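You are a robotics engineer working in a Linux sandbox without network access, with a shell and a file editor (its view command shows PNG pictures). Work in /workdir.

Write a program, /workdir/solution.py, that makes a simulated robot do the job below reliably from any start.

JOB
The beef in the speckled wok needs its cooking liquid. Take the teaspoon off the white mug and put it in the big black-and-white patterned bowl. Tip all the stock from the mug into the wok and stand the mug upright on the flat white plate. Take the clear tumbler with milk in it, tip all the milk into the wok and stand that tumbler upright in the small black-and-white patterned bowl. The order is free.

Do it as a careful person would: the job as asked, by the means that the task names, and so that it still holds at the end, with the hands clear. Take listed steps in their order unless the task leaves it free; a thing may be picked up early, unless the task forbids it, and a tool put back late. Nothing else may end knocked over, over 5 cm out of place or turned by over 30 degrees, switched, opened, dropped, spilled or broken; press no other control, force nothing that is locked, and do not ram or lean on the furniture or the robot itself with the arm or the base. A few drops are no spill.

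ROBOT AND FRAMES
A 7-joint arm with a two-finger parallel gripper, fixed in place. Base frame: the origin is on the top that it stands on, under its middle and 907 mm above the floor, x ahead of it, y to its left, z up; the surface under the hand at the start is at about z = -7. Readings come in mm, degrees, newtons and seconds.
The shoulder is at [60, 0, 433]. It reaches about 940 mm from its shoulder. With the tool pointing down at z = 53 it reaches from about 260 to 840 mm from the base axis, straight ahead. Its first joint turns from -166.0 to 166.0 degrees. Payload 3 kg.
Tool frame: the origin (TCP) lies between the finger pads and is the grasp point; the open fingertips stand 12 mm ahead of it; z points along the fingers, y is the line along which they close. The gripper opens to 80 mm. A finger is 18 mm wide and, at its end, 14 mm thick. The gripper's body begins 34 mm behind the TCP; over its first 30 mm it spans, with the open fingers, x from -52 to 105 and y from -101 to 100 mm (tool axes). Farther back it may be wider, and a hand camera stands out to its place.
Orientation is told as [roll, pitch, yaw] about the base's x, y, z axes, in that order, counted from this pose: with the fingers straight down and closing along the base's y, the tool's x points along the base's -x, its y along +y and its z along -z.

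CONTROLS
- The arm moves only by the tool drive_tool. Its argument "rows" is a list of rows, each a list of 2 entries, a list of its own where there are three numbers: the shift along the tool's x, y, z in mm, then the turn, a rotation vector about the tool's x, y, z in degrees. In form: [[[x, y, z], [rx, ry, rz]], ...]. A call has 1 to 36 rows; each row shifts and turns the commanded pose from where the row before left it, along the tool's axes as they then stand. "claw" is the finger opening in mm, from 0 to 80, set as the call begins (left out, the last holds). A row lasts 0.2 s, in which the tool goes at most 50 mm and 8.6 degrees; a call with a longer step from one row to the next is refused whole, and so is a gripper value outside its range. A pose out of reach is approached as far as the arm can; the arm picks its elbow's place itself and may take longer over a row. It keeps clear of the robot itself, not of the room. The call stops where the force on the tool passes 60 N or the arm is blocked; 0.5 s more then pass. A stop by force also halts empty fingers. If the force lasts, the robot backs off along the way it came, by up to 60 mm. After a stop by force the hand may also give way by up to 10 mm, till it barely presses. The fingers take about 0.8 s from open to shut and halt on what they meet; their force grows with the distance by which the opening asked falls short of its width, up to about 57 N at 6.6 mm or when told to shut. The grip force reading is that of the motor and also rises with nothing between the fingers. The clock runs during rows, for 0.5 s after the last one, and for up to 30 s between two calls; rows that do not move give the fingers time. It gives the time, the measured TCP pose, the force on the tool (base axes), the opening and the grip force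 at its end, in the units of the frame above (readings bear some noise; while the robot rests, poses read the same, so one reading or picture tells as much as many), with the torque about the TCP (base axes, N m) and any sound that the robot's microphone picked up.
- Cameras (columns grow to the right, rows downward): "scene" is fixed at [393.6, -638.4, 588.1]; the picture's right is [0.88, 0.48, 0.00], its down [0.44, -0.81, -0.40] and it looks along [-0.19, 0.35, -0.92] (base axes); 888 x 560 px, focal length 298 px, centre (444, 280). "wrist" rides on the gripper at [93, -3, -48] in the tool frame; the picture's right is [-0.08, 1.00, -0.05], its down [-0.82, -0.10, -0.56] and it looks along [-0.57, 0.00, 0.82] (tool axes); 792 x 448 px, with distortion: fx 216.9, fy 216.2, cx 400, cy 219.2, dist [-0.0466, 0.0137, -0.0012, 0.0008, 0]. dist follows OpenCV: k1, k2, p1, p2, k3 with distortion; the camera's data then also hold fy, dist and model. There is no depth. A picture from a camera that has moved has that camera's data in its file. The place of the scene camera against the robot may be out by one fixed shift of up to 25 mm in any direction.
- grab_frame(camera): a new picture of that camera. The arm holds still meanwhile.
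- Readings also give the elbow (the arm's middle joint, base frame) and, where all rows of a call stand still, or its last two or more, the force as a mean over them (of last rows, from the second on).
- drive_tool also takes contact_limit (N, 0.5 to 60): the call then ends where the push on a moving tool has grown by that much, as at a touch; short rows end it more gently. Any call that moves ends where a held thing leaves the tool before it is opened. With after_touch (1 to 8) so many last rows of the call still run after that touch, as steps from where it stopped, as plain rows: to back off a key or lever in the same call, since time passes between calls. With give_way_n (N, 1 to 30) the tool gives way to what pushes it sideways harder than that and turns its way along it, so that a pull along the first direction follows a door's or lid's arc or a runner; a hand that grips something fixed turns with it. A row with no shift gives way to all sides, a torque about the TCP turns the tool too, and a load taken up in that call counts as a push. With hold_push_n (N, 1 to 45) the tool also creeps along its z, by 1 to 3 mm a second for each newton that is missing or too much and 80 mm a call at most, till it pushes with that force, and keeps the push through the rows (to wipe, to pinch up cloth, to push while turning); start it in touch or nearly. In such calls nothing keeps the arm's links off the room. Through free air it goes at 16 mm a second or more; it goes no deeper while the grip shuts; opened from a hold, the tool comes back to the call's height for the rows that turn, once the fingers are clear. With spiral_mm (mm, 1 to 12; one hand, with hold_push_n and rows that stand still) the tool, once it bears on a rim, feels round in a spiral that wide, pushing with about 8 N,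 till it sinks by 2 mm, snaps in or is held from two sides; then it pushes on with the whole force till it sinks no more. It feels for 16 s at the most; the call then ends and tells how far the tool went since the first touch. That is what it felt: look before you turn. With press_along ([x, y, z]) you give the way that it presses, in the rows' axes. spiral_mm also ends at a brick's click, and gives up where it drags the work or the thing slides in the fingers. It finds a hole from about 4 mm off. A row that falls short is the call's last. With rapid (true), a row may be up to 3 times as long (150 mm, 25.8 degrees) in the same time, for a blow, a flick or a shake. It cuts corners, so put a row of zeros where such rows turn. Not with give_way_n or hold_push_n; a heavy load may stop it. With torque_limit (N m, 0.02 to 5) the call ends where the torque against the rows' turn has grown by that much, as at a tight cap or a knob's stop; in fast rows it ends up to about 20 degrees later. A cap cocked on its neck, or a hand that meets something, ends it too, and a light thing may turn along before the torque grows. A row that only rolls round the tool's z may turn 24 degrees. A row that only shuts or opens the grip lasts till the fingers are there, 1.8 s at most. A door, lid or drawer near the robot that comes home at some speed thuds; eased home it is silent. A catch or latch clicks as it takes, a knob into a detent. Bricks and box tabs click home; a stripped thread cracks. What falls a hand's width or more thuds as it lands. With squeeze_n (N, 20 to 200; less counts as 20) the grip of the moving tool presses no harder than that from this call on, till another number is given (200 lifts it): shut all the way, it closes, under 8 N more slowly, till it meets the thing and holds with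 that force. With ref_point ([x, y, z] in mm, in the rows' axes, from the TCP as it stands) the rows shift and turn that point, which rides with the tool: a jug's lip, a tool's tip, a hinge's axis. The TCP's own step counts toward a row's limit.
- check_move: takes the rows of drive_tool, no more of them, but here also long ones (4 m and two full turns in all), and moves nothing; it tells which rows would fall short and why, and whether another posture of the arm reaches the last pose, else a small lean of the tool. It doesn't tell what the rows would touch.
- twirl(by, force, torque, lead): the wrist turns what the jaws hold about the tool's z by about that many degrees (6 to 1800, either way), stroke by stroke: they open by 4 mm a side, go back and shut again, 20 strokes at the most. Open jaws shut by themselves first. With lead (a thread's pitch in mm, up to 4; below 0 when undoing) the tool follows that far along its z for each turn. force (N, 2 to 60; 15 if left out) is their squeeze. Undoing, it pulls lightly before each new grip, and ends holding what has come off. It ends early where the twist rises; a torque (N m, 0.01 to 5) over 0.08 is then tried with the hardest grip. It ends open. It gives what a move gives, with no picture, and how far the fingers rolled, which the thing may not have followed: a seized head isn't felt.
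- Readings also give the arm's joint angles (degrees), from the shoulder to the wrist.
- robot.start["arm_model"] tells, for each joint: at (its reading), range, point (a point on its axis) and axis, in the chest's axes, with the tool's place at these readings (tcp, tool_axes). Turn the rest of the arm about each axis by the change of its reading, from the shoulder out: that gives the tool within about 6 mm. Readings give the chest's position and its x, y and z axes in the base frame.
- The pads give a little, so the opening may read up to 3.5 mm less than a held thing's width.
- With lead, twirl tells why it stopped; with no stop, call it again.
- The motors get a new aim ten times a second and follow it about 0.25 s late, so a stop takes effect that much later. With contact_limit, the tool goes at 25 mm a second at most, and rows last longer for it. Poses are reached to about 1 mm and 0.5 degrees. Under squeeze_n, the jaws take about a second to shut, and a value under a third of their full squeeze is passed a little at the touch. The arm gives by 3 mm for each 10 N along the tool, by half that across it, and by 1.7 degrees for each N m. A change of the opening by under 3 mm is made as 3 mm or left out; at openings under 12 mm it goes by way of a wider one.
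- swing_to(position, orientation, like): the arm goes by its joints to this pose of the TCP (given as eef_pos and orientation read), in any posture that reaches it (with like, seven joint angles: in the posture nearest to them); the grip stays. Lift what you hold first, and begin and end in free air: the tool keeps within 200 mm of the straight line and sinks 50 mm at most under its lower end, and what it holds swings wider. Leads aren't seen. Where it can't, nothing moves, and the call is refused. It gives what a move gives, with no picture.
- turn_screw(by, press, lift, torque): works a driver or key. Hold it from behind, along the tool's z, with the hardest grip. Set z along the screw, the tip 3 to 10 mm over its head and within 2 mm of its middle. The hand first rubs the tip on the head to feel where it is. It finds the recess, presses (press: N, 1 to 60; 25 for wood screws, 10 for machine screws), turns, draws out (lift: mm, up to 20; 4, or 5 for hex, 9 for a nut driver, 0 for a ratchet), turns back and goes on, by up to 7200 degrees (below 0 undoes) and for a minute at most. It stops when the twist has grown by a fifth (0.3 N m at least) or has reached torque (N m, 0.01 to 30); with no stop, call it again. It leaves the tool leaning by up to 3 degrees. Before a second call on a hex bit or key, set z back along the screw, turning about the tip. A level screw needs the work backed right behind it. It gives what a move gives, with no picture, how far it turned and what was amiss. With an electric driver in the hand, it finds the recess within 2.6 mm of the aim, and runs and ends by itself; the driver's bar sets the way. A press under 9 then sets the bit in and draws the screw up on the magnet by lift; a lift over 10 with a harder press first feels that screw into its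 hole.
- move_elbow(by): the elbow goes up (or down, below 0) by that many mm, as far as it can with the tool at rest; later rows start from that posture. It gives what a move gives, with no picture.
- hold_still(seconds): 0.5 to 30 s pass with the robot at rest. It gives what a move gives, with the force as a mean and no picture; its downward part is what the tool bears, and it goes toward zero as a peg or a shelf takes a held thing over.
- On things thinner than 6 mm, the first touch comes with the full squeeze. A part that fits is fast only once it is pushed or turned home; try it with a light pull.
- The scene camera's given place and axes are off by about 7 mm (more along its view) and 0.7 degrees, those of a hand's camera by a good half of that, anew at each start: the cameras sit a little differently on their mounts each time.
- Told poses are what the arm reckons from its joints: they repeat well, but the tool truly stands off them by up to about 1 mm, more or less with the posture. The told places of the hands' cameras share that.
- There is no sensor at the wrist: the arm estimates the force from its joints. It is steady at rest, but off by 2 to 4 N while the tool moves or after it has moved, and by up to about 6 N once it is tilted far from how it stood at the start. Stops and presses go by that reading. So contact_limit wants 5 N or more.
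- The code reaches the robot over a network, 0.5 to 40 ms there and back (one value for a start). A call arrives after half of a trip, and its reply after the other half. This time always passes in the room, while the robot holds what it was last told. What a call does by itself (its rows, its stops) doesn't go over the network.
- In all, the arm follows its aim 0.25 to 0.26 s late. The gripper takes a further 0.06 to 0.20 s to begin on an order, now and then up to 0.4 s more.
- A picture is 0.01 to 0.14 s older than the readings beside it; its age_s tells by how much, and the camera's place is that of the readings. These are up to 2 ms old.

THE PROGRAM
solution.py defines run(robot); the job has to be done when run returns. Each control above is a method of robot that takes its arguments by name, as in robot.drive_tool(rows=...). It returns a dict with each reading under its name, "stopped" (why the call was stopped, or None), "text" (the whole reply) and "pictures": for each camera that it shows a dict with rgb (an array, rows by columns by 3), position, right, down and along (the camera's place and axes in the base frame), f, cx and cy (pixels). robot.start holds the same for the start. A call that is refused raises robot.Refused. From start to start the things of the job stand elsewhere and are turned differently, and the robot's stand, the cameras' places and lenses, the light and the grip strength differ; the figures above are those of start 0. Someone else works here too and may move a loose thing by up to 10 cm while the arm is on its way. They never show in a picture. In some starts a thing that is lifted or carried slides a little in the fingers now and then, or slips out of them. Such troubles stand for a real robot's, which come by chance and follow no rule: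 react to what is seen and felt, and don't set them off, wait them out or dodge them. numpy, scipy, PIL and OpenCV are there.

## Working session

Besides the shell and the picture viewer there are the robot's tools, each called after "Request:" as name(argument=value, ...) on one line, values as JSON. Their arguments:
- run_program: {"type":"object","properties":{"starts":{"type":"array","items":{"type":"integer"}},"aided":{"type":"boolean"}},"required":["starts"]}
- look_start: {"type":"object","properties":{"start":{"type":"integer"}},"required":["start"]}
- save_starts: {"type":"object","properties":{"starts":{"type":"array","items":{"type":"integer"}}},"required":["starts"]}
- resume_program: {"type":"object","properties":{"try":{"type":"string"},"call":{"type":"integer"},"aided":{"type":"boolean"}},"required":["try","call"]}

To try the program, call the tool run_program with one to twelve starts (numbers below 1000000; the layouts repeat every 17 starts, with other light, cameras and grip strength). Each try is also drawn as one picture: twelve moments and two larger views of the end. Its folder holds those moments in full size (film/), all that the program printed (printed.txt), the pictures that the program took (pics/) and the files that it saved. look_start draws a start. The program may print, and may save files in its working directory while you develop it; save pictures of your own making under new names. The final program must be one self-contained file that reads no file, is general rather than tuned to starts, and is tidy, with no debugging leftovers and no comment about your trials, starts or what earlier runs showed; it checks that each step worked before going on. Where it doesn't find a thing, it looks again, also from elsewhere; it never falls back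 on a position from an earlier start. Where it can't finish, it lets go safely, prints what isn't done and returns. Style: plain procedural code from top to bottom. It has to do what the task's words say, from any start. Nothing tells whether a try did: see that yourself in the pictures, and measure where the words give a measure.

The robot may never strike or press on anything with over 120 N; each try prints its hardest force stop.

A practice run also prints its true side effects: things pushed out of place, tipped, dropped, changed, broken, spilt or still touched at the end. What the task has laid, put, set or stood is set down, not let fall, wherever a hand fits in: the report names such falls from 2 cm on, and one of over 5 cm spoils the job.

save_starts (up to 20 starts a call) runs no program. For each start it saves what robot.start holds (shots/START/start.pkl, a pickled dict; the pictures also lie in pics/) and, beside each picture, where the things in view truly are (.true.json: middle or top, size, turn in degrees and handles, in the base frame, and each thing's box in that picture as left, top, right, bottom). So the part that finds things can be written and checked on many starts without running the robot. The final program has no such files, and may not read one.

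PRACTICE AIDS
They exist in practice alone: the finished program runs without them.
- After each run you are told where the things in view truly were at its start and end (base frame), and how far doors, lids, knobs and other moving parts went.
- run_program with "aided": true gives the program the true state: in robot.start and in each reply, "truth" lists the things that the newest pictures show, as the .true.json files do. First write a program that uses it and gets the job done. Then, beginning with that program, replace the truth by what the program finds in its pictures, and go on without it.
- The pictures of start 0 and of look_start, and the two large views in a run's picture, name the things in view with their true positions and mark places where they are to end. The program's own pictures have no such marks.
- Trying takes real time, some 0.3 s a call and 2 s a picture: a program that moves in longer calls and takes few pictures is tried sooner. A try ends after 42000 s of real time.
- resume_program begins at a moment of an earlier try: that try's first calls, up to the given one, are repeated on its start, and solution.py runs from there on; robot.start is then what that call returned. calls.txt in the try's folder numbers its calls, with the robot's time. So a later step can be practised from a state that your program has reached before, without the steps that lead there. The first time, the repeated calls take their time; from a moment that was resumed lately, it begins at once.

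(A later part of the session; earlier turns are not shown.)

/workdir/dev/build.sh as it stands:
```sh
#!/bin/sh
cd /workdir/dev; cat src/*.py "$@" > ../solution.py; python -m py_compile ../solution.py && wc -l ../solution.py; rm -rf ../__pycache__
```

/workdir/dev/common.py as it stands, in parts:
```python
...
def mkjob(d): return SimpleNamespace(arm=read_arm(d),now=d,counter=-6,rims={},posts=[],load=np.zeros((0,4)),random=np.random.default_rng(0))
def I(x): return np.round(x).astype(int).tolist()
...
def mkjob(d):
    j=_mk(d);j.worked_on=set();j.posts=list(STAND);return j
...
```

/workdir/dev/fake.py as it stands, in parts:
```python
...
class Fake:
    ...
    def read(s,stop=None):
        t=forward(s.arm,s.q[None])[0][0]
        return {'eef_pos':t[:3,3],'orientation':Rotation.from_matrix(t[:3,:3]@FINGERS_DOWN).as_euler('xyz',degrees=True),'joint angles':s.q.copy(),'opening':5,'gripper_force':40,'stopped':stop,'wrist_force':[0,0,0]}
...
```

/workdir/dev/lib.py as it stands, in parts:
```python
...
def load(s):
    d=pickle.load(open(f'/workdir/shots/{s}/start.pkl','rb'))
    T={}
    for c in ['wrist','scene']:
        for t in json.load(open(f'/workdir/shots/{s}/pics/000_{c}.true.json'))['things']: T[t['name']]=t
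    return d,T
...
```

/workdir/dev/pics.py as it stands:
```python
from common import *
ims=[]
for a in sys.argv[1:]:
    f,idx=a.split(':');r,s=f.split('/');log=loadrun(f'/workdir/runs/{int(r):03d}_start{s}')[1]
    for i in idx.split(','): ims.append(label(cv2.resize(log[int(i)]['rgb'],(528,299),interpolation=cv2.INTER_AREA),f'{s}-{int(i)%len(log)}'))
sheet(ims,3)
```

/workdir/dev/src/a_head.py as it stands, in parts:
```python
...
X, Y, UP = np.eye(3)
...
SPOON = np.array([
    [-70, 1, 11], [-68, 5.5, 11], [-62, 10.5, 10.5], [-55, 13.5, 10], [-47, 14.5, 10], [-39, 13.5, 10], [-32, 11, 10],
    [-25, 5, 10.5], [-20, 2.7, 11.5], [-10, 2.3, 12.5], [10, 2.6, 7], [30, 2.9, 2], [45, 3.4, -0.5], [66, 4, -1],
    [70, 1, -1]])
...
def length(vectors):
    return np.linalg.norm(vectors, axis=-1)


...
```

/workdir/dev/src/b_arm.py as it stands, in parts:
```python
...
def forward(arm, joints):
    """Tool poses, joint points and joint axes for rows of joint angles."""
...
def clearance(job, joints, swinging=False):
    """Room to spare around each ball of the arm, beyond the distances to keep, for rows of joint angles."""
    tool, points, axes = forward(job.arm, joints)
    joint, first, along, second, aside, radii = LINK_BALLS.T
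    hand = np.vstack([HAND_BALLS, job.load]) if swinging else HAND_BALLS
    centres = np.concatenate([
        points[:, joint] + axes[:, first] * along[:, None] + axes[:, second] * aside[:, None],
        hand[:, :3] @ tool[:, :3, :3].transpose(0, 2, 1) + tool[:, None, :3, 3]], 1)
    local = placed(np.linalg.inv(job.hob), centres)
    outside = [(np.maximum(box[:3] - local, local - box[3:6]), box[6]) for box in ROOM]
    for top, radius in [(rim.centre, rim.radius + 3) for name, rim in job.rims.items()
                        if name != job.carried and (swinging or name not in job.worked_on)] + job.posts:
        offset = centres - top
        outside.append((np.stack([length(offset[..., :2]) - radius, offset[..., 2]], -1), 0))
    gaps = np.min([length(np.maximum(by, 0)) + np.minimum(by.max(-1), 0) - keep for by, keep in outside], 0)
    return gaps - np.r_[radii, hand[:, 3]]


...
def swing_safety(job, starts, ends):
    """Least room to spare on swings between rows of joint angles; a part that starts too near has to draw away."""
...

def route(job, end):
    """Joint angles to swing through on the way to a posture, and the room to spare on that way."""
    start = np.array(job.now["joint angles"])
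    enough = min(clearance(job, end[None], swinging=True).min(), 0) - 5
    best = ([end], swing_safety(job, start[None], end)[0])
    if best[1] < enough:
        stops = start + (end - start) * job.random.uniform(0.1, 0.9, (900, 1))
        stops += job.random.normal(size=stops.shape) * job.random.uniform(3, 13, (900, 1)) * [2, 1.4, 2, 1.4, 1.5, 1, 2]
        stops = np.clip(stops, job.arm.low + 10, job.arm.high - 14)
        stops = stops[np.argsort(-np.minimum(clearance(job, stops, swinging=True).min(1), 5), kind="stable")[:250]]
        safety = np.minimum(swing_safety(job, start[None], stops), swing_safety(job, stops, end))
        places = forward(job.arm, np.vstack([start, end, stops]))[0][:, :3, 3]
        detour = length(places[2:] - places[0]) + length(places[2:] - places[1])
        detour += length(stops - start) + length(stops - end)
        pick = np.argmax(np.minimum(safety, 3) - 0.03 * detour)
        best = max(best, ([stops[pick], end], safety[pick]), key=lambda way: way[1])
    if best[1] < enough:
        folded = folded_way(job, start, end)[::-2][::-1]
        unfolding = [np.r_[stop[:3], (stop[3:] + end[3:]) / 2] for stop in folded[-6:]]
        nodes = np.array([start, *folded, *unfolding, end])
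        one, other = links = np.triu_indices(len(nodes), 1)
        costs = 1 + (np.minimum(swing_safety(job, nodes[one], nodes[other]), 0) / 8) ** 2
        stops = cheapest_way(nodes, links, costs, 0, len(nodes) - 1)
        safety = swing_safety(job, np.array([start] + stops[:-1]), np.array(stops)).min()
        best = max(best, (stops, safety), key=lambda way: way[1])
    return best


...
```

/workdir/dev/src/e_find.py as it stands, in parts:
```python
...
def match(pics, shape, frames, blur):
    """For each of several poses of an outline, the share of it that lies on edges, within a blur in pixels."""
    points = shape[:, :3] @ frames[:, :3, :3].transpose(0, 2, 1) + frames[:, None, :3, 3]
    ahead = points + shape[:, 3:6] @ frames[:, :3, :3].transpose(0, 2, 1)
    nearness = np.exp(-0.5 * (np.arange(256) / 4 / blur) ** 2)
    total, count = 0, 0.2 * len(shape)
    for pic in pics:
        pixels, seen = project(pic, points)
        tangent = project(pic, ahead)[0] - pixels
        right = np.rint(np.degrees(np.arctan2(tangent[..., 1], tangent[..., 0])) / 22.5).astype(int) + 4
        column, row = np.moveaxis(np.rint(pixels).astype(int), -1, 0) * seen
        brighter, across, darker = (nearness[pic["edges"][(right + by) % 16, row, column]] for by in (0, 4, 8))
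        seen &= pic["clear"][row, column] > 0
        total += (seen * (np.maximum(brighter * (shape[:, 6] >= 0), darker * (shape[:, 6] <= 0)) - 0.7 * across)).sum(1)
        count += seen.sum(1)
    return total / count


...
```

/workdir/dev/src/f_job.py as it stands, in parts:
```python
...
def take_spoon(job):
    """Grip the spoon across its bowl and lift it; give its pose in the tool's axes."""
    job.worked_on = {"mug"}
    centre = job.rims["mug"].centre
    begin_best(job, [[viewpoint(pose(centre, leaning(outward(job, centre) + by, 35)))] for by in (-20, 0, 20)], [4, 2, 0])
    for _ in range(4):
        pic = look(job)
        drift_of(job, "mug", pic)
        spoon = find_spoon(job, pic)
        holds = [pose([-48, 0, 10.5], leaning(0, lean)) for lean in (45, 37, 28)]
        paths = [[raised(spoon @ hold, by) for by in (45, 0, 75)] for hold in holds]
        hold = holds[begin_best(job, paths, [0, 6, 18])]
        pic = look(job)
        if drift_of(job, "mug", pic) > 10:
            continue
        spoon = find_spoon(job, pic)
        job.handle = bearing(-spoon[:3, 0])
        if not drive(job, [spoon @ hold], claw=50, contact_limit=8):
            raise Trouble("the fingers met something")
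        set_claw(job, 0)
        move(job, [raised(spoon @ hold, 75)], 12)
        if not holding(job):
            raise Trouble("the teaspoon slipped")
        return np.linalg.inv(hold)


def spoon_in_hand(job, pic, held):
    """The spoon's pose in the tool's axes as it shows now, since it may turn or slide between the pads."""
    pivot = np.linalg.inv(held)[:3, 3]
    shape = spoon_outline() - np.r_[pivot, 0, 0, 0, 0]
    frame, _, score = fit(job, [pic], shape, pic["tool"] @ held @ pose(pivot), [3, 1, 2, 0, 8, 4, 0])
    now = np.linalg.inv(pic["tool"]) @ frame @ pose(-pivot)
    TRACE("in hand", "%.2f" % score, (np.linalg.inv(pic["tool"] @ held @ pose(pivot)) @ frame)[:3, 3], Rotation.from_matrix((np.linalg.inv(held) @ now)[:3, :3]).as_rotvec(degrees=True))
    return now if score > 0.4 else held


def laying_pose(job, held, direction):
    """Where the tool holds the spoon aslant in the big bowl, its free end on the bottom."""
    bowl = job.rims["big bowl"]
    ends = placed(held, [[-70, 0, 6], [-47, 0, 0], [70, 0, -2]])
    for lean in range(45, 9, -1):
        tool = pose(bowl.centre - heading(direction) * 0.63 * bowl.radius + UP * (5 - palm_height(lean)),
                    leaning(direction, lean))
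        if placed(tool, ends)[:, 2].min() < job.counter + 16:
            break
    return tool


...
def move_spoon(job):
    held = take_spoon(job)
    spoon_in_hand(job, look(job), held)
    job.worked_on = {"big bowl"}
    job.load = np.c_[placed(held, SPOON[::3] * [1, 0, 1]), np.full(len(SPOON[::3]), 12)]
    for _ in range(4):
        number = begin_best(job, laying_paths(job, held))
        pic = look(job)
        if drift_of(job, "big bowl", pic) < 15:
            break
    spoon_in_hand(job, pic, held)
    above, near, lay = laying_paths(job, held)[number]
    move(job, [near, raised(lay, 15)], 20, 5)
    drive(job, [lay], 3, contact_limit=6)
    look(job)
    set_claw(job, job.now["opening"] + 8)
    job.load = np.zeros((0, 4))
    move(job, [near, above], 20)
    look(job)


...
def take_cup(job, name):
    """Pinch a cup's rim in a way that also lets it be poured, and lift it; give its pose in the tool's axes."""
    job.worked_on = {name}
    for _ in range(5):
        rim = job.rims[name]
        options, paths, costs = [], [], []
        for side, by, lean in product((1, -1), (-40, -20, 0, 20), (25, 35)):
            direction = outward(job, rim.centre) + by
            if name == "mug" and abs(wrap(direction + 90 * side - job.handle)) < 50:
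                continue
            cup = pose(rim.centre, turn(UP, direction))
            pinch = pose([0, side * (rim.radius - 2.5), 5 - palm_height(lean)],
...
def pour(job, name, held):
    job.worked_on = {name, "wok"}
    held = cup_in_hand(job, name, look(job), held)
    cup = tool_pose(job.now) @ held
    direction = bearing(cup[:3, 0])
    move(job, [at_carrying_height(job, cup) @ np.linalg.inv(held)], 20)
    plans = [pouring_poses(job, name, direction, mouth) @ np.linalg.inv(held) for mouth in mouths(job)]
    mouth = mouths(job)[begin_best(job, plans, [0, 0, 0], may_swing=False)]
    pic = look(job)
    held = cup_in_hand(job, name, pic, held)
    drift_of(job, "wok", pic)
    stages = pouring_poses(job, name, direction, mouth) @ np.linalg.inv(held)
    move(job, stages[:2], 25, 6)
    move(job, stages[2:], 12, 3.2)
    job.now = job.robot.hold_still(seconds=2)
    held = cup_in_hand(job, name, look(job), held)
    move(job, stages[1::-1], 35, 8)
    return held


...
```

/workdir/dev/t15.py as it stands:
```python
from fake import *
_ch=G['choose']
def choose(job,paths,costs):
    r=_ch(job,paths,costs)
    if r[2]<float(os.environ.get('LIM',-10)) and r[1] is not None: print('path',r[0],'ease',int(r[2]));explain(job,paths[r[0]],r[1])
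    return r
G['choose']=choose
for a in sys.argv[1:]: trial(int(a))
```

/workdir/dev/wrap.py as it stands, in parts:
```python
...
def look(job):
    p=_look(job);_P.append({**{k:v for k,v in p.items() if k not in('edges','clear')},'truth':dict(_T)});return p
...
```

```bash
cd /workdir/dev && python t15.py 0 3 | cut -c1-170
```

```text
path 9 ease -19
  begin [-25, 51, -32, 117, 15, -8, -152] clear 98 L3 at hob [4, 450, 610]; j6 end 25
  ->1 [-33, 63, -28, 103, 14, -7, -152] ease 25 clear 56 H[0, -20, 0] at hob [399, 259, 80]; j6 end 25 miss 0.0 whirl 7
  ->2 [-27, 46, -34, 113, 12, 0, -155] ease 25 clear 68 L3 at hob [-12, 432, 635]; j6 end 33 miss 0.0 whirl 4
  ->3 [-32, 67, -61, 96, 27, 46, -108] ease 25 clear 101 L3 at hob [-4, 463, 622]; j2 end 45 miss 0.0 whirl 7
  ->4 [-65, 52, -39, 86, 57, 65, -117] ease 10 clear 10 L3 at hob [-49, 284, 618]; j2 end 46 miss 0.0 whirl 5
  ->5 [-75, 50, -31, 91, 76, 65, -124] ease 11 clear 11 L3 at hob [-79, 246, 617]; j2 end 48 miss 0.0 whirl 9
  ->6 [-85, 48, -23, 98, 97, 67, -137] ease 3 clear 3 H[100, 0, -60] at hob [89, -91, 126]; j2 end 50 miss 0.0 whirl 10
  ->7 [-95, 52, -17, 98, 106, 84, -148] ease -19 clear -19 H[100, 0, -60] at hob [100, -89, 102]; j2 end 47 miss 0.0 whirl 8
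path 3 ease -19
  begin [-35, 72, -44, 77, 20, 24, -130] clear 76 H[100, 0, -60] at hob [461, 77, 252]; j2 end 26
  ->1 [-45, 85, -42, 58, 20, 28, -128] ease 14 clear 20 H[100, 0, -60] at hob [476, 36, 191]; j2 end 14 miss 0.2 whirl 11
  ->2 [-40, 70, -44, 71, 19, 30, -134] ease 22 clear 31 H[100, 0, -60] at hob [476, 36, 221]; j2 end 18 miss 0.0 whirl 4
  ->3 [-36, 69, -60, 89, 25, 54, -96] ease 25 clear 26 H[100, 0, -60] at hob [397, 2, 311]; j2 end 30 miss 0.0 whirl 6
  ->4 [-64, 50, -38, 89, 59, 61, -113] ease 6 clear 6 L3 at hob [-66, 266, 622]; j2 end 48 miss 0.0 whirl 7
  ->5 [-75, 48, -29, 94, 78, 60, -123] ease 4 clear 4 L3 at hob [-82, 249, 623]; j2 end 50 miss 0.0 whirl 9
  ->6 [-85, 47, -21, 99, 98, 65, -137] ease 3 clear 3 H[100, 0, -60] at hob [88, -87, 126]; j2 end 51 miss 0.1 whirl 10
  ->7 [-95, 51, -16, 99, 107, 82, -147] ease -19 clear -19 H[100, 0, -60] at hob [99, -86, 102]; j2 end 48 miss 0.0 whirl 8
0 |ta 0:e25c4 1:e25c6 1:e25 |ta 15:e-19c8 |po 0:e6 |st 0:e25 |ta 21:e-19c8 |po 0:e-15 |st 5:e13 miss 0.3 8s
path 3 ease -19
  begin [-25, 43, 14, 106, -82, 36, -67] clear 15 L4 at hob [-17, 303, 614]; j2 end 56
  ->1 [-25, 54, 11, 94, -85, 33, -67] ease 25 clear 37 L2 at hob [-111, 324, 596]; j2 end 50 miss 0.0 whirl 5
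  ->2 [-29, 39, 16, 103, -74, 36, -78] ease -7 clear -7 L6 at hob [64, 263, 635]; j2 end 60 miss 0.0 whirl 4
  ->3 [-38, 42, 9, 94, -47, 62, -57] ease -13 clear -13 L6 at hob [49, 239, 642]; j2 end 61 miss 0.0 whirl 4
  ->4 [-73, 43, 33, 100, -2, 41, -81] ease -18 clear -18 L5 at hob [-91, 218, 647]; j2 end 58 miss 0.0 whirl 9
  ->5 [-89, 51, 46, 107, 13, 28, -94] ease -10 clear -10 L5 at hob [-139, 173, 639]; j2 end 53 miss 0.1 whirl 8
  ->6 [-107, 69, 61, 113, 22, 15, -111] ease 3 clear 3 H[100, 0, -60] at hob [103, -81, 126]; j2 end 30 miss 0.2 whirl 10
  ->7 [-119, 88, 68, 113, 21, 21, -125] ease -19 clear -19 H[100, 0, -60] at hob [114, -79, 102]; j2 end 11 miss 0.1 whirl 9
path 3 ease -19
  begin [-1, 61, -27, 82, -18, 22, -108] clear 50 H[100, 0, -60] at hob [456, 36, 252]; j2 end 37
  ->1 [-9, 75, -24, 64, -16, 25, -110] ease 9 clear 9 H[100, 0, -60] at hob [471, -5, 191]; j2 end 24 miss 0.1 whirl 9
  ->2 [-7, 59, -24, 75, -16, 28, -115] ease 9 clear 9 H[100, 0, -60] at hob [471, -5, 251]; j2 end 32 miss 0.0 whirl 4
  ->3 [2, 50, -40, 95, -6, 51, -76] ease 9 clear 9 L3 at hob [-14, 307, 621]; j2 end 48 miss 0.0 whirl 8
  ->4 [-33, 38, -12, 100, 39, 45, -103] ease -20 clear -20 L3 at hob [-93, 218, 648]; j2 end 60 miss 0.0 whirl 10
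  ->5 [-47, 38, -1, 104, 64, 43, -121] ease -14 clear -14 L6 at hob [-11, 152, 643]; j2 end 61 miss 0.1 whirl 12
  ->6 [-60, 40, 8, 108, 90, 48, -142] ease -7 clear -7 L5 at hob [-68, 230, 635]; j2 end 60 miss 0.1 whirl 13
  ->7 [-70, 45, 12, 108, 97, 66, -154] ease -19 clear -19 H[100, 0, -60] at hob [114, -76, 102]; j2 end 53 miss 0.1 whirl 9
3 |ta 0:e21c4 1:e25c6 S36 S58 0:e25 |ta 3:e-19c8 |po 0:e-18 |st 0:e25 S13 S33 |ta 3:e-21c8 |po 0:e-21 |st 7:e23 S128 miss 0.3 10s
```

```bash
cd /workdir/dev && python - <<'E'
s=open('src/f_job.py').read()
s=s.replace('''    job.worked_on = {name}
    for _ in range(5):''','''    job.worked_on = {name, "wok"}
    for _ in range(5):''')
open('src/f_job.py','w').write(s)
E
export OMP_NUM_THREADS=1; (python fake.py 0 1 2 3 4 5 6 7 8 > /tmp/a & python fake.py 9 10 11 12 13 14 15 16 > /tmp/b; wait; cat /tmp/a /tmp/b | sed 's/|ta[^|]*//'); ./build.sh wrap.py
```

```text
0 |ta 0:e9 |po 0:e9 |st 0:e25 |ta 0:e4 |po 0:e4 |st 6:e18 miss 0.3 1s
1 |ta 0:e9 S115 S35 |po 0:e9 |st 0:e25 S61 |ta 6:e5 S81 |po 0:e5 |st 6:e25 S18 S55 miss 0.3 11s
2 |ta 0:e23 S162 S89 |po 0:e23 |st 0:e25 |ta 9:e16c8 |po 0:e16 |st 5:e10 miss 0.3 7s
3 |ta 0:e14 S112 S34 |po 0:e14 |st 1:e25 |ta 9:e5c8 |po 0:e11 |st 7:e23 S37 S70 miss 0.3 11s
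4 |ta 0:e3 |po 0:e4 |st 1:e25 |ta 9:e11c8 S75 |po 0:e10 |st 5:e8 miss 0.3 6s
5 |ta 6:e23 S56 |po 0:e24 |st 0:e25 |ta 9:e7c8 S65 |po 0:e9 |st 7:e9 S29 S65 miss 0.3 8s
6 |ta 0:e16 S165 S66 |po 0:e16 |st 0:e25 |ta 6:e10 |po 0:e11 |st 7:e13 S34 S62 miss 0.3 6s
7 |ta 6:e23 S73 |po 0:e23 |st 0:e25 |ta 15:e15c8 |po 0:e16 |st 6:e19 miss 0.3 7s
8 |ta 6:e-6 S65 S109 |po 0:e-6 |st 0:e25 |ta 6:e-4 |po 0:e-4 |st 5:e6 miss 0.3 10s
9 |ta 6:e25 S99 S38 |po 0:e25 |st 0:e25 |ta 9:e17c8 |po 0:e17 |st 7:e20 S79 S63 miss 0.3 10s
10 |ta 6:e0 S51 S75 |po 0:e0 |st 2:e25 |ta 6:e3 S60 |po 0:e2 |st 5:e5 miss 0.3 10s
11 |ta 6:e12 S53 S34 |po 0:e12 |st 0:e25 |ta 6:e8 |po 0:e8 |st 7:e15 S30 S76 miss 0.3 6s
12 |ta 0:e9 |po 0:e9 |st 3:e25 |ta 9:e15c8 S53 |po 0:e15 |st 6:e25 S45 S39 miss 0.3 8s
13 |ta 0:e8 |po 0:e8 |st 0:e25 |ta 6:e3 |po 0:e2 |st 7:e15 miss 0.3 1s
14 |ta 6:e4 S48 |po 0:e4 |st 0:e25 |ta 6:e1 |po 0:e1 |st 5:e17 miss 0.3 9s
15 |ta 0:e14 S115 S35 |po 0:e14 |st 2:e25 |ta 9:e12c8 |po 0:e12 |st 7:e25 S77 S50 miss 0.3 8s
16 |ta 0:e10 |po 0:e10 |st 0:e25 |ta 15:e13c8 S109 |po 0:e13 |st 6:e21 miss 0.3 3s
972 ../solution.py
```

Request:
run_program(starts=[12,13,14,15], aided=true)

```text
start 12: the program ran to its end; ended at 44 s after 30 calls; force stops 0; side effects: the hand isn't clear of glass; picture: runs/014_start12/film.png
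truly, at the start (base frame, mm): teaspoon middle [688.0, -446.0, 94.0], turned 157.0 degrees; serving bowl middle [928.0, -83.0, 35.0], turned 68.0 degrees; mug middle [671.0, -439.0, 40.0], turned 157.0 degrees; speckled wok middle [386.0, -458.0, 51.0], turned 143.0 degrees; side plate middle [832.0, -328.0, 3.0], turned -170.0 degrees; tumbler middle [642.0, -274.0, 39.0], turned 168.0 degrees; cereal bowl middle [715.0, -101.0, 22.0], turned 64.0 degrees; left zone key middle [376.0, -305.0, -2.0], slid to -0.0 (shut 0.0, open 2.0); minus key middle [282.0, -295.0, -2.0], slid to -0.0 (shut 0.0, open 2.0)
truly, at the end (base frame, mm): teaspoon middle [913.0, -71.0, 21.0], turned 155.0 degrees; serving bowl middle [928.0, -83.0, 35.0], turned 68.0 degrees; mug middle [671.0, -439.0, 40.0], turned 157.0 degrees; speckled wok middle [386.0, -458.0, 51.0], turned 143.0 degrees; side plate middle [832.0, -328.0, 3.0], turned -170.0 degrees; tumbler middle [642.0, -274.0, 39.0], turned 168.0 degrees; cereal bowl middle [715.0, -101.0, 22.0], turned 64.0 degrees; sweet soy bottle middle [815.0, -506.0, 84.0], turned 134.0 degrees; lid middle [815.0, -506.0, 171.0], turned 134.0 degrees; left zone key middle [376.0, -305.0, -2.0], slid to -0.0 (shut 0.0, open 2.0); top hob unit pan drawer middle [427.0, -168.0, -129.0], slid to 0.0 (shut 0.0, open 475.0); lid middle [931.0, -480.0, 47.0], turned 116.0 degrees; beef chunk middle [486.0, -530.0, 17.0], turned 168.0 degrees; sunflower oil bottle middle [715.0, -593.0, 129.0], turned -137.0 degrees; salt jar middle [931.0, -480.0, 22.0], turned 116.0 degrees; beef chunk middle [434.0, -528.0, 31.0], turned -49.0 degrees
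truly, parts that move: left zone key slides from 0 (shut) to 2 (open) mm: -0 at the start, -0 to -0 on the way, -0 at the end; minus key slides from 0 (shut) to 2 (open) mm: -0 at the start, -0 to -0 on the way, -0 at the end; plus key slides from 0 (shut) to 2 (open) mm: -0 at the start, -0 to -0 on the way, -0 at the end; right zone key slides from 0 (shut) to 2 (open) mm: -0 at the start, -0 to -0 on the way, -0 at the end; top hob unit pan drawer slides from 0 (shut) to 475 (open) mm: 0 at the start, 0 to 0 on the way, 0 at the end; top left unit drawer slides from 0 (shut) to 475 (open) mm: 0 at the start, 0 to 0 on the way, 0 at the end
 in move_cup
    held = take_cup(job, name)
  File "solution.py", line 850, in take_cup
    if not drive(job, [grip], contact_limit=8) or drift_of(job, name, look(job)) > 5:
                                                  ~~~~~~~~^^^^^^^^^^^^^^^^^^^^^^
  File "solution.py", line 650, in drift_of
    raise Trouble(f"the {name} is not to be seen")
<run_path>.Trouble: the tumbler is not to be seen

start 13: the program ran to its end; ended at 27 s after 20 calls; force stops 0; side effects: teaspoon is still touched; picture: runs/014_start13/film.png
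truly, at the start (base frame, mm): teaspoon middle [262.0, -794.0, 101.0], turned 153.0 degrees; serving bowl middle [686.0, -640.0, 42.0], turned 133.0 degrees; mug middle [246.0, -785.0, 47.0], turned 153.0 degrees; speckled wok middle [33.0, -575.0, 58.0], turned 78.0 degrees; side plate middle [449.0, -758.0, 10.0], turned 140.0 degrees; tumbler middle [345.0, -631.0, 46.0], turned 144.0 degrees; cereal bowl middle [458.0, -434.0, 29.0], turned 119.0 degrees
truly, at the end (base frame, mm): teaspoon middle [335.0, -696.0, 122.0], turned -171.0 degrees; serving bowl middle [686.0, -640.0, 42.0], turned 133.0 degrees; mug middle [246.0, -785.0, 47.0], turned 153.0 degrees; speckled wok middle [33.0, -575.0, 58.0], turned 78.0 degrees; side plate middle [449.0, -758.0, 10.0], turned 140.0 degrees; tumbler middle [345.0, -631.0, 46.0], turned 144.0 degrees; cereal bowl middle [458.0, -434.0, 29.0], turned 119.0 degrees; beef chunk middle [94.0, -719.0, 35.0], turned 28.0 degrees; lid middle [325.0, -942.0, 178.0], turned 147.0 degrees; sweet soy bottle middle [325.0, -942.0, 91.0], turned 147.0 degrees; sunflower oil bottle middle [213.0, -945.0, 136.0], turned 114.0 degrees; lid middle [393.0, -999.0, 54.0], turned 90.0 degrees; salt jar middle [393.0, -999.0, 29.0], turned 90.0 degrees; lid middle [287.0, -1045.0, 143.0], turned 135.0 degrees; canister middle [287.0, -1045.0, 67.0], turned 135.0 degrees; measuring jug middle [594.0, -901.0, 72.0], turned 23.0 degrees
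truly, parts that move: top hob unit pan drawer slides from 0 (shut) to 475 (open) mm: 0 at the start, 0 to 0 on the way, 0 at the end; left zone key slides from 0 (shut) to 2 (open) mm: -0 at the start, -0 to -0 on the way, -0 at the end; minus key slides from 0 (shut) to 2 (open) mm: -0 at the start, -0 to -0 on the way, -0 at the end
ine 940, in run
    move_spoon(job)
    ~~~~~~~~~~^^^^^
  File "solution.py", line 791, in move_spoon
    number = begin_best(job, laying_paths(job, held))
  File "solution.py", line 406, in begin_best
    swing(job, posture)
    ~~~~~^^^^^^^^^^^^^^
  File "solution.py", line 362, in swing
    raise Trouble("there is no clear way for the arm")
<run_path>.Trouble: there is no clear way for the arm

start 14: the program ran to its end; ended at 56 s after 31 calls; force stops 0; side effects: the hand isn't clear of glass; picture: runs/014_start14/film.png
truly, at the start (base frame, mm): teaspoon middle [646.0, -455.0, 94.0], turned -168.0 degrees; serving bowl middle [944.0, -101.0, 36.0], turned 155.0 degrees; mug middle [628.0, -459.0, 41.0], turned -168.0 degrees; speckled wok middle [366.0, -447.0, 51.0], turned 122.0 degrees; side plate middle [815.0, -318.0, 3.0], turned 166.0 degrees; tumbler middle [615.0, -310.0, 39.0], turned 179.0 degrees; cereal bowl middle [550.0, -50.0, 22.0], turned -82.0 degrees; cooker hood low fan button middle [104.0, -145.0, 754.0], slid to -0.0 (shut 0.0, open 2.0); cooker hood light button middle [154.0, -151.0, 754.0], slid to -0.0 (shut 0.0, open 2.0); right zone key middle [109.0, -275.0, -2.0], slid to -0.0 (shut 0.0, open 2.0); hob power key middle [15.0, -264.0, -2.0], slid to -0.0 (shut 0.0, open 2.0); plus key middle [203.0, -286.0, -2.0], slid to -0.0 (shut 0.0, open 2.0); minus key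 middle [253.0, -292.0, -2.0], slid to -0.0 (shut 0.0, open 2.0)
truly, at the end (base frame, mm): teaspoon middle [925.0, -100.0, 21.0], turned 173.0 degrees; serving bowl middle [944.0, -101.0, 36.0], turned 155.0 degrees; mug middle [628.0, -459.0, 41.0], turned -168.0 degrees; speckled wok middle [367.0, -446.0, 51.0], turned 122.0 degrees; side plate middle [815.0, -318.0, 3.0], turned 166.0 degrees; tumbler middle [615.0, -310.0, 39.0], turned 179.0 degrees; cereal bowl middle [550.0, -50.0, 22.0], turned -82.0 degrees; sweet soy bottle middle [788.0, -496.0, 85.0], turned -174.0 degrees; lid middle [788.0, -496.0, 172.0], turned -174.0 degrees; left zone key middle [347.0, -303.0, -2.0], slid to -0.0 (shut 0.0, open 2.0); sunflower oil bottle middle [691.0, -597.0, 130.0], turned 148.0 degrees; lid middle [898.0, -494.0, 47.0], turned -176.0 degrees; salt jar middle [898.0, -494.0, 22.0], turned -176.0 degrees; top hob unit pan drawer middle [401.0, -167.0, -129.0], slid to 0.0 (shut 0.0, open 475.0); beef chunk middle [436.0, -549.0, 18.0], turned 147.0 degrees; beef chunk middle [388.0, -528.0, 31.0], turned -69.0 degrees
truly, parts that move: cooker hood low fan button slides from 0 (shut) to 2 (open) mm: -0 at the start, -0 to -0 on the way, -0 at the end; cooker hood light button slides from 0 (shut) to 2 (open) mm: -0 at the start, -0 to -0 on the way, -0 at the end; right zone key slides from 0 (shut) to 2 (open) mm: -0 at the start, -0 to -0 on the way, -0 at the end; hob power key slides from 0 (shut) to 2 (open) mm: -0 at the start, -0 to -0 on the way, -0 at the end; plus key slides from 0 (shut) to 2 (open) mm: -0 at the start, -0 to -0 on the way, -0 at the end; minus key slides from 0 (shut) to 2 (open) mm: -0 at the start, -0 to -0 on the way, -0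 at the end; left zone key slides from 0 (shut) to 2 (open) mm: -0 at the start, -0 to -0 on the way, -0 at the end; top hob unit pan drawer slides from 0 (shut) to 475 (open) mm: 0 at the start, 0 to 0 on the way, 0 at the end
 in move_cup
    held = take_cup(job, name)
  File "solution.py", line 850, in take_cup
    if not drive(job, [grip], contact_limit=8) or drift_of(job, name, look(job)) > 5:
                                                  ~~~~~~~~^^^^^^^^^^^^^^^^^^^^^^
  File "solution.py", line 650, in drift_of
    raise Trouble(f"the {name} is not to be seen")
<run_path>.Trouble: the tumbler is not to be seen

start 15: the program ran to its end; ended at 51 s after 32 calls; force stops 0; side effects: the hand isn't clear of glass; picture: runs/014_start15/film.png
truly, at the start (base frame, mm): teaspoon middle [685.0, -423.0, 98.0], turned 174.0 degrees; serving bowl middle [913.0, -70.0, 40.0], turned 156.0 degrees; mug middle [667.0, -421.0, 45.0], turned 174.0 degrees; speckled wok middle [409.0, -404.0, 55.0], turned 118.0 degrees; side plate middle [841.0, -301.0, 7.0], turned 179.0 degrees; tumbler middle [644.0, -265.0, 43.0], turned 160.0 degrees; cereal bowl middle [673.0, 2.0, 26.0], turned -139.0 degrees
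truly, at the end (base frame, mm): teaspoon middle [896.0, -76.0, 25.0], turned -164.0 degrees; serving bowl middle [913.0, -70.0, 40.0], turned 156.0 degrees; mug middle [667.0, -421.0, 45.0], turned 174.0 degrees; speckled wok middle [409.0, -404.0, 55.0], turned 118.0 degrees; side plate middle [841.0, -301.0, 7.0], turned 179.0 degrees; tumbler middle [644.0, -265.0, 43.0], turned 160.0 degrees; cereal bowl middle [673.0, 2.0, 26.0], turned -139.0 degrees; sweet soy bottle middle [812.0, -468.0, 89.0], turned -119.0 degrees; lid middle [812.0, -468.0, 176.0], turned -119.0 degrees; left zone key middle [382.0, -280.0, 2.0], slid to -0.0 (shut 0.0, open 2.0); top hob unit pan drawer middle [433.0, -143.0, -125.0], slid to 0.0 (shut 0.0, open 475.0); lid middle [968.0, -446.0, 51.0], turned 151.0 degrees; sunflower oil bottle middle [739.0, -594.0, 134.0], turned -121.0 degrees; salt jar middle [968.0, -446.0, 26.0], turned 151.0 degrees; measuring jug middle [1058.0, -306.0, 70.0], turned 44.0 degrees; minus key middle [288.0, -271.0, 2.0], slid to -0.0 (shut 0.0, open 2.0)
truly, parts that move: top hob unit pan drawer slides from 0 (shut) to 475 (open) mm: 0 at the start, 0 to 0 on the way, 0 at the end; left zone key slides from 0 (shut) to 2 (open) mm: -0 at the start, -0 to -0 on the way, -0 at the end; minus key slides from 0 (shut) to 2 (open) mm: -0 at the start, -0 to -0 on the way, -0 at the end; plus key slides from 0 (shut) to 2 (open) mm: -0 at the start, -0 to -0 on the way, -0 at the end; top left unit drawer slides from 0 (shut) to 475 (open) mm: 0 at the start, 0 to 0 on the way, 0 at the end
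 in move_cup
    held = take_cup(job, name)
  File "solution.py", line 850, in take_cup
    if not drive(job, [grip], contact_limit=8) or drift_of(job, name, look(job)) > 5:
                                                  ~~~~~~~~^^^^^^^^^^^^^^^^^^^^^^
  File "solution.py", line 650, in drift_of
    raise Trouble(f"the {name} is not to be seen")
<run_path>.Trouble: the tumbler is not to be seen
```

```bash
cd /workdir/dev && tail -n +22 ../runs/014_start12/trace.txt | cut -c1-170; tail -n 12 ../runs/014_start13/trace.txt | cut -c1-170; grep -h -A1 -B1 "swing\|REFUS" ../runs/014_start14/trace.txt | tail -n +7| cut -c1-150; python pics.py 14/12:6,7,8,9,10 14/14:7,8,-2,-1
```

```text
    rim tumbler 480 [ 642.5 -274.    82.5] 1.024 0.80
    rim mug 480 [ 688.1 -446.4   87.5] 0.999 0.55
    best 0 of 3 ease 13 cost 4 None
19.3 drive rows=4 [ 663.3 -409.5  148.8] q[ -10   53  -24  103   12   -3 -156] F[ 2.4 -0.3  1.8] op 80.0/0.1  
pic 3
    rim mug 0 [ 688.4 -445.6   87.2] 1.005 0.46
    spoon [ 687.6 -446.1   87.2] -22 0.995 0.64
    best 1 of 3 ease 21 cost 6 None
21.1 drive rows=5 [ 642.5 -427.9  142.7] q[ -53   52   14  104  -21  -10 -184] F[ 1.2 -1.2 -2. ] op 80.0/0.2  
pic 4
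    rim mug 0 [ 688.6 -445.6   87.2] 1.014 0.54
    spoon [ 687.7 -445.9   87.2] -22 0.998 0.62
23.8 drive rows=2 claw=50 contact_limit=8 [ 643.7 -427.7   97.3] q[ -52   59   12  100  -22  -13 -183] F[ 3.5  0.  -0.1] op 50.0/0.0  
25.1 drive rows=2 claw=0 [ 643.6 -428.1   97.3] q[ -52   59   13  100  -22  -12 -183] F[ 0.9 -2.  -0.4] op 27.2/52.1  
27.0 drive rows=7 [ 642.9 -426.5  172.4] q[ -55   48   16  106  -24   -8 -180] F[ 1.   0.5 -1.2] op 26.9/51.3  
  TRUE teaspoon [ 688 -444  168  158    7]
pic 5
    in hand 0.59 [-0.1 -1.2 -1. ] [0.  0.1 1.9]
    best 1 of 6 ease 23 cost 0 None
30.4 drive rows=13 [869.4 -55.  149.7] q[  17   65  -26   80    9    6 -151] F[ 2.1 -1.  -0.7] op 26.9/52.0  
  TRUE teaspoon [913 -75 145 156   8]
pic 6
    rim big bowl 0 [927.8 -81.6  77. ] 1.007 0.66
    in hand 0.57 [-0.7 -0.8 -2.2] [-0.   0.   1.6]
32.5 drive rows=7 [867.3 -52.9  71.4] q[   6   75  -15   58   11   32 -159] F[ 1.6 -2.  -1. ] op 26.9/51.9  
  TRUE teaspoon [907 -70  50 156  23]
34.2 drive rows=6 contact_limit=6 [867.8 -52.8  56.8] q[   6   78  -15   56   11   32 -158] F[ 2.5 -1.5  1.6] op 26.9/51.7  
  TRUE teaspoon [908 -71  36 156  23]
pic 7
35.5 drive rows=2 claw=34.9 [867.8 -52.7  56.7] q[   6   78  -15   56   11   31 -159] F[ 2.6 -1.4  2.2] op 34.9/0.0  
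  TRUE teaspoon [913 -71  21 155  15]
37.4 drive rows=6 [868.3 -52.5 151.3] q[  17   64  -25   81    8    6 -150] F[ 2.1 -2.1 -1.4] op 34.9/0.1  
pic 8
    best 0 of 48 ease 4 cost 0 None
39.9 drive rows=8 [ 663.5 -222.8  135.9] q[  22   51  -38  113   20   15 -136] F[ 1.8 -0.6  0.7] op 34.9/0.0  
pic 9
    rim tumbler 0 [ 642.8 -273.8   83.9] 1.020 0.65
41.4 drive rows=4 claw=32 [ 677.1 -258.4  107.6] q[  15   56  -35  106   19   15 -137] F[ 1.7 -1.9 -0.7] op 31.9/0.0  
43.6 drive rows=2 contact_limit=8 [ 677.6 -257.7   67.2] q[  13   62  -33  102   21   12 -137] F[ 2.  -0.6  2. ] op 31.9/0.0  
pic 10
    rim tumbler 0 [ 643.1 -273.9   83.9] 1.031 0.43
    rim tumbler 140 [ 643.  -273.8   83.9] 1.031 0.44
22.4 drive rows=2 claw=0 [ 219.1 -771.9  105. ] q[-82  65   0  71  71  38  68] F[ 0.5 -1.9  2.6] op 27.4/48.2  
24.5 drive rows=7 [ 219.1 -771.4  180.2] q[-81  55  -2  78  69  40  72] F[-0.2 -2.1  0.5] op 27.4/47.8  
  TRUE teaspoon [ 262 -793  176  153    3]
pic 5
    in hand 0.52 [-0.5 -0.3 -0.3] [-0.  -0.2  0.6]
    best 1 of 6 ease 24 cost 0 [ -35.5   63.6  -13.1   72.1  -25.4   11.6 -128.9]
27.2 swing  [ 293.4 -701.7  146.9] q[-66  51  -7  90  58  27  35] F[-2.1 -0.9  2.1] op 27.4/48.1  
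  TRUE teaspoon [ 335 -696  122 -171   36]
REFUSED swing_to it found no way there; nothing moved
REFUSED swing_to it found no way there; nothing moved
REFUSED swing_to it found no way there; nothing moved
REFUSED swing_to it found no way there; nothing moved
pic 0
--
    best 1 of 3 ease 24 cost 6 [ -9.4  59.8 -44.8  93.6  97.8  58.2  64.1]
25.7 swing  [ 599.4 -464.3  143.1] q[ -8  60 -46  94  99  59  64] F[-1.2  0.9 -0.8] op 80.0/0.0  
pic 4
--
    best 2 of 6 ease 25 cost 0 [  -7.5   62.2    0.8   78.5   -4.8    1.3 -176.2]
36.3 swing  [ 799.6 -181.7  168.7] q[  7  55 -27  86  67  33 -47] F[-1.7 -0.6  0.8] op 27.2/52.7  
  TRUE teaspoon [ 782 -169  124  -32   62]
41.8 swing  [876.8 -90.5 153.7] q[  -7   62    0   78   -4    1 -176] F[-2.5 -0.5 -1. ] op 27.2/53.1  
  TRUE teaspoon [926 -97 150 172   2]
--
    best 6 of 48 ease 6 cost 0 [  19.4   48.9  -35.   118.    54.3    6.1 -187.2]
52.8 swing  [ 623.2 -254.4  136.2] q[  17   48  -33  119   49    5 -184] F[-1.5 -0.6 -1.2] op 35.2/0.1  
pic 9
```

View /workdir/dev/o.png

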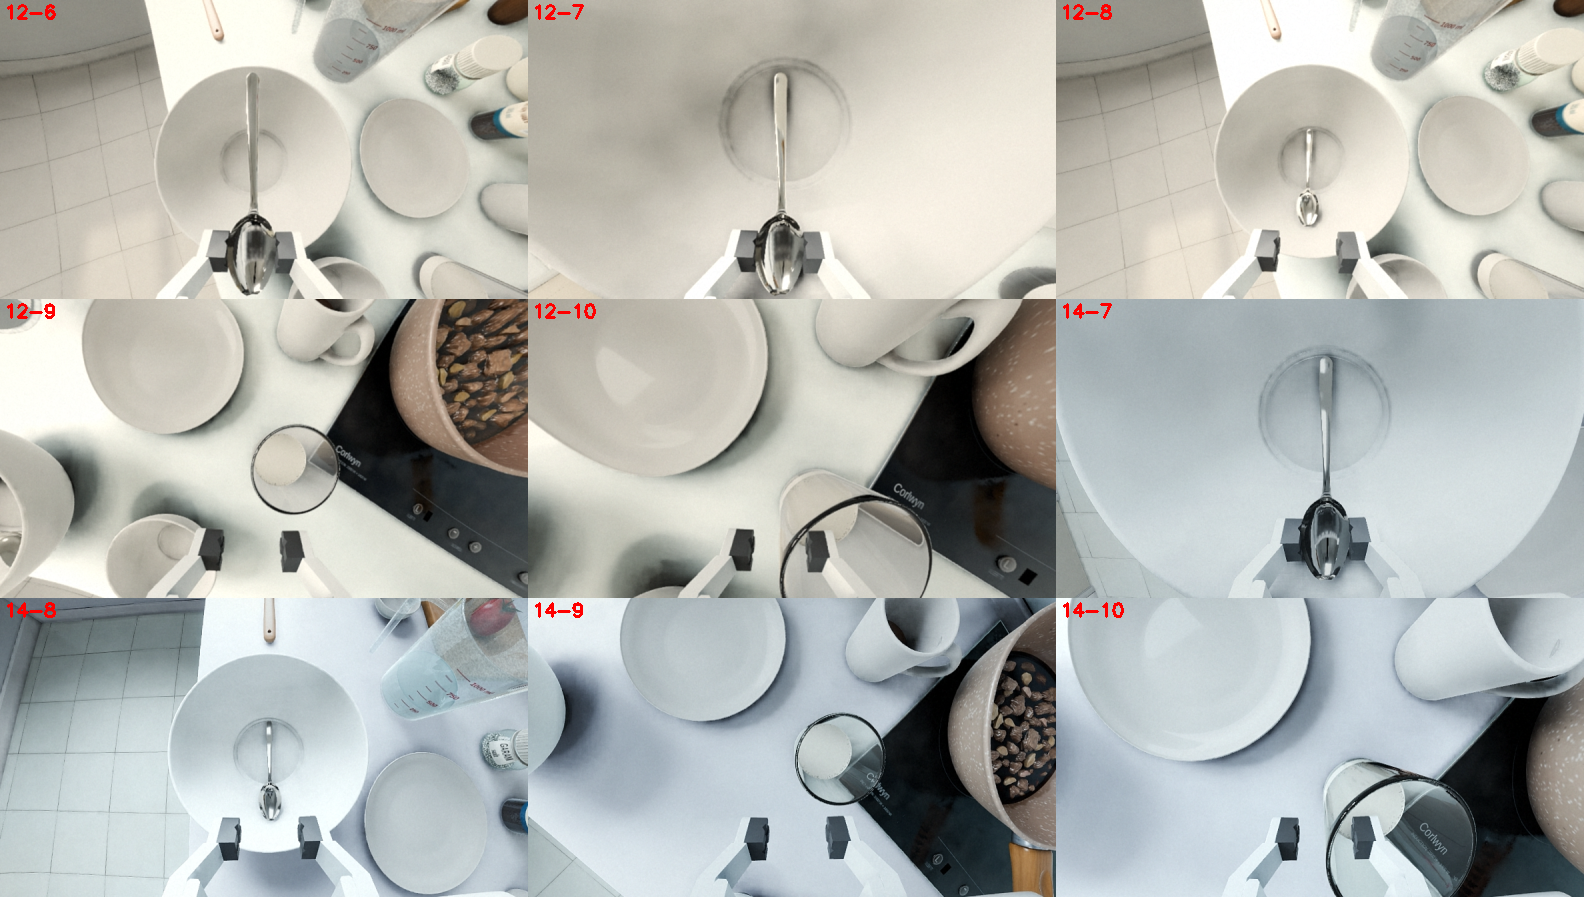

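```bash
cd /workdir/dev && cat > t17.py <<'E'
from fake import *
for sn,tag,a,b in [(13,'REF',[-66,51,-7,90,58,27,35],[-35.5,63.6,-13.1,72.1,-25.4,11.6,-128.9]),(13,'REF',[-32,46,2,100,31,26,0],[-46.7,61.6,3,70,-43.5,20,-123]),(14,'ok',[7,55,-27,86,67,33,-47],[-7,62,0,78,-4,1,-176]),(13,'ok',[-81,55,-2,78,69,40,72],[-66,51,-7,90,58,27,35]),(13,'ok',[-58,57,-20,90,-8,5,-141],[-82,59,-1,75,70,39,71]),(13,'ok',[-81,57,-2,76,69,40,72],[-32,46,2,100,31,26,0])]:
    d,T=load(sn);job=mkjob(d);a,b=np.array([a,b],float);P=forward(job.arm,a+(b-a)*np.linspace(0,1,11)[:,None])[0]
    tr=P[:,:3,3];line=tr[0]+(tr[-1]-tr[0])*np.linspace(0,1,11)[:,None]
    print(tag,'z',I(tr[:,2]),'bulge',I(length(tr-line).max()),'lean',I(np.degrees(np.arccos(-P[:,2,2]))))
E
python t17.py; grep -n "swing" ../runs/014_start13/calls.txt | cut -c1-330
```

```text
REF z [144, 144, 145, 147, 150, 153, 156, 159, 161, 163, 163] bulge 45 lean [29, 26, 23, 22, 22, 24, 26, 29, 32, 35, 38]
REF z [130, 133, 136, 140, 145, 150, 155, 160, 165, 171, 176] bulge 15 lean [18, 16, 15, 15, 16, 18, 21, 24, 28, 31, 35]
ok z [166, 157, 151, 146, 143, 142, 143, 145, 149, 155, 162] bulge 36 lean [26, 24, 23, 23, 24, 25, 27, 30, 33, 36, 39]
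ok z [180, 175, 170, 166, 162, 158, 154, 151, 149, 146, 144] bulge 5 lean [45, 43, 41, 40, 38, 36, 35, 33, 32, 30, 29]
ok z [148, 144, 139, 134, 129, 125, 123, 124, 129, 138, 151] bulge 45 lean [34, 31, 27, 24, 22, 21, 22, 26, 31, 38, 45]
ok z [169, 162, 156, 151, 146, 142, 138, 136, 133, 131, 130] bulge 67 lean [45, 42, 39, 36, 33, 30, 27, 25, 23, 20, 18]
1:1 2.4 s swing_to
2:2 5.3 s swing_to
10:10 18.5 s swing_to
16:16 27.2 s swing_to
```

```bash
cd /workdir/dev && python - <<'E'
s=open('src/e_find.py').read()
s=s.replace('''    nearness = np.exp(-0.5 * (np.arange(256) / 4 / blur) ** 2)
    total, count = 0, 0.2 * len(shape)
    for pic in pics:
''','''    total, count = 0, 0.2 * len(shape)
    for pic in pics:
        closeness = max(170 / length(points[0].mean(0) - pic["position"]), 1)
        nearness = np.exp(-0.5 * (np.arange(256) / 4 / blur / closeness) ** 2)
''')
open('src/e_find.py','w').write(s)
s=open('src/b_arm.py').read()
s=s.replace('''    for top, radius in [(rim.centre, rim.radius + 3) for name, rim in job.rims.items()
''','''    berth = 22 if swinging else 2
    for top, radius in [(rim.centre + UP * berth, rim.radius + berth) for name, rim in job.rims.items()
''')
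s=s.replace('def route(job, end):','def route(job, end, may_go_straight):').replace('''    best = ([end], swing_safety(job, start[None], end)[0])
''','''    best = ([end], swing_safety(job, start[None], end)[0] if may_go_straight else -np.inf)
''').replace('np.minimum(safety, 3) - 0.03 * detour','np.minimum(safety, 5 if may_go_straight else 40) - 0.03 * detour').replace('.min(1), 5), kind="stable")','.min(1), 25), kind="stable")')
open('src/b_arm.py','w').write(s)
s=open('src/c_move.py').read()
s=s.replace('''    for _ in range(4):
        stops, safety = route(job, end)
''','''    for attempt in range(6):
        stops, safety = route(job, end, may_go_straight=attempt == 0)
''')
open('src/c_move.py','w').write(s)
s=open('src/f_job.py').read()
a=s.index('def spoon_in_hand');b=s.index('def laying_pose')
s=s[:a]+s[b:]
s=s.replace('    spoon_in_hand(job, look(job), held)\n','    look(job)\n').replace('    spoon_in_hand(job, pic, held)\n','').replace('np.full(len(SPOON[::3]), 12)','np.full(len(SPOON[::3]), 20)')
open('src/f_job.py','w').write(s)
E
export OMP_NUM_THREADS=1; python fake.py 13 7; ./build.sh wrap.py
```

```text
13 |ta 0:e25c4 0:e17 S211 1:e24 S201 |ta 0:e8 |po 0:e8 |st 0:e25 |ta 6:e3 |po 0:e2 |st 7:e15 miss 0.3 1s
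7 |ta 0:e25c4 0:e13 S88 S139 1:e25 S188 |ta 6:e23 S73 |po 0:e23 |st 0:e25 |ta 15:e15c8 |po 0:e16 |st 6:e17 miss 0.3 7s
963 ../solution.py
```

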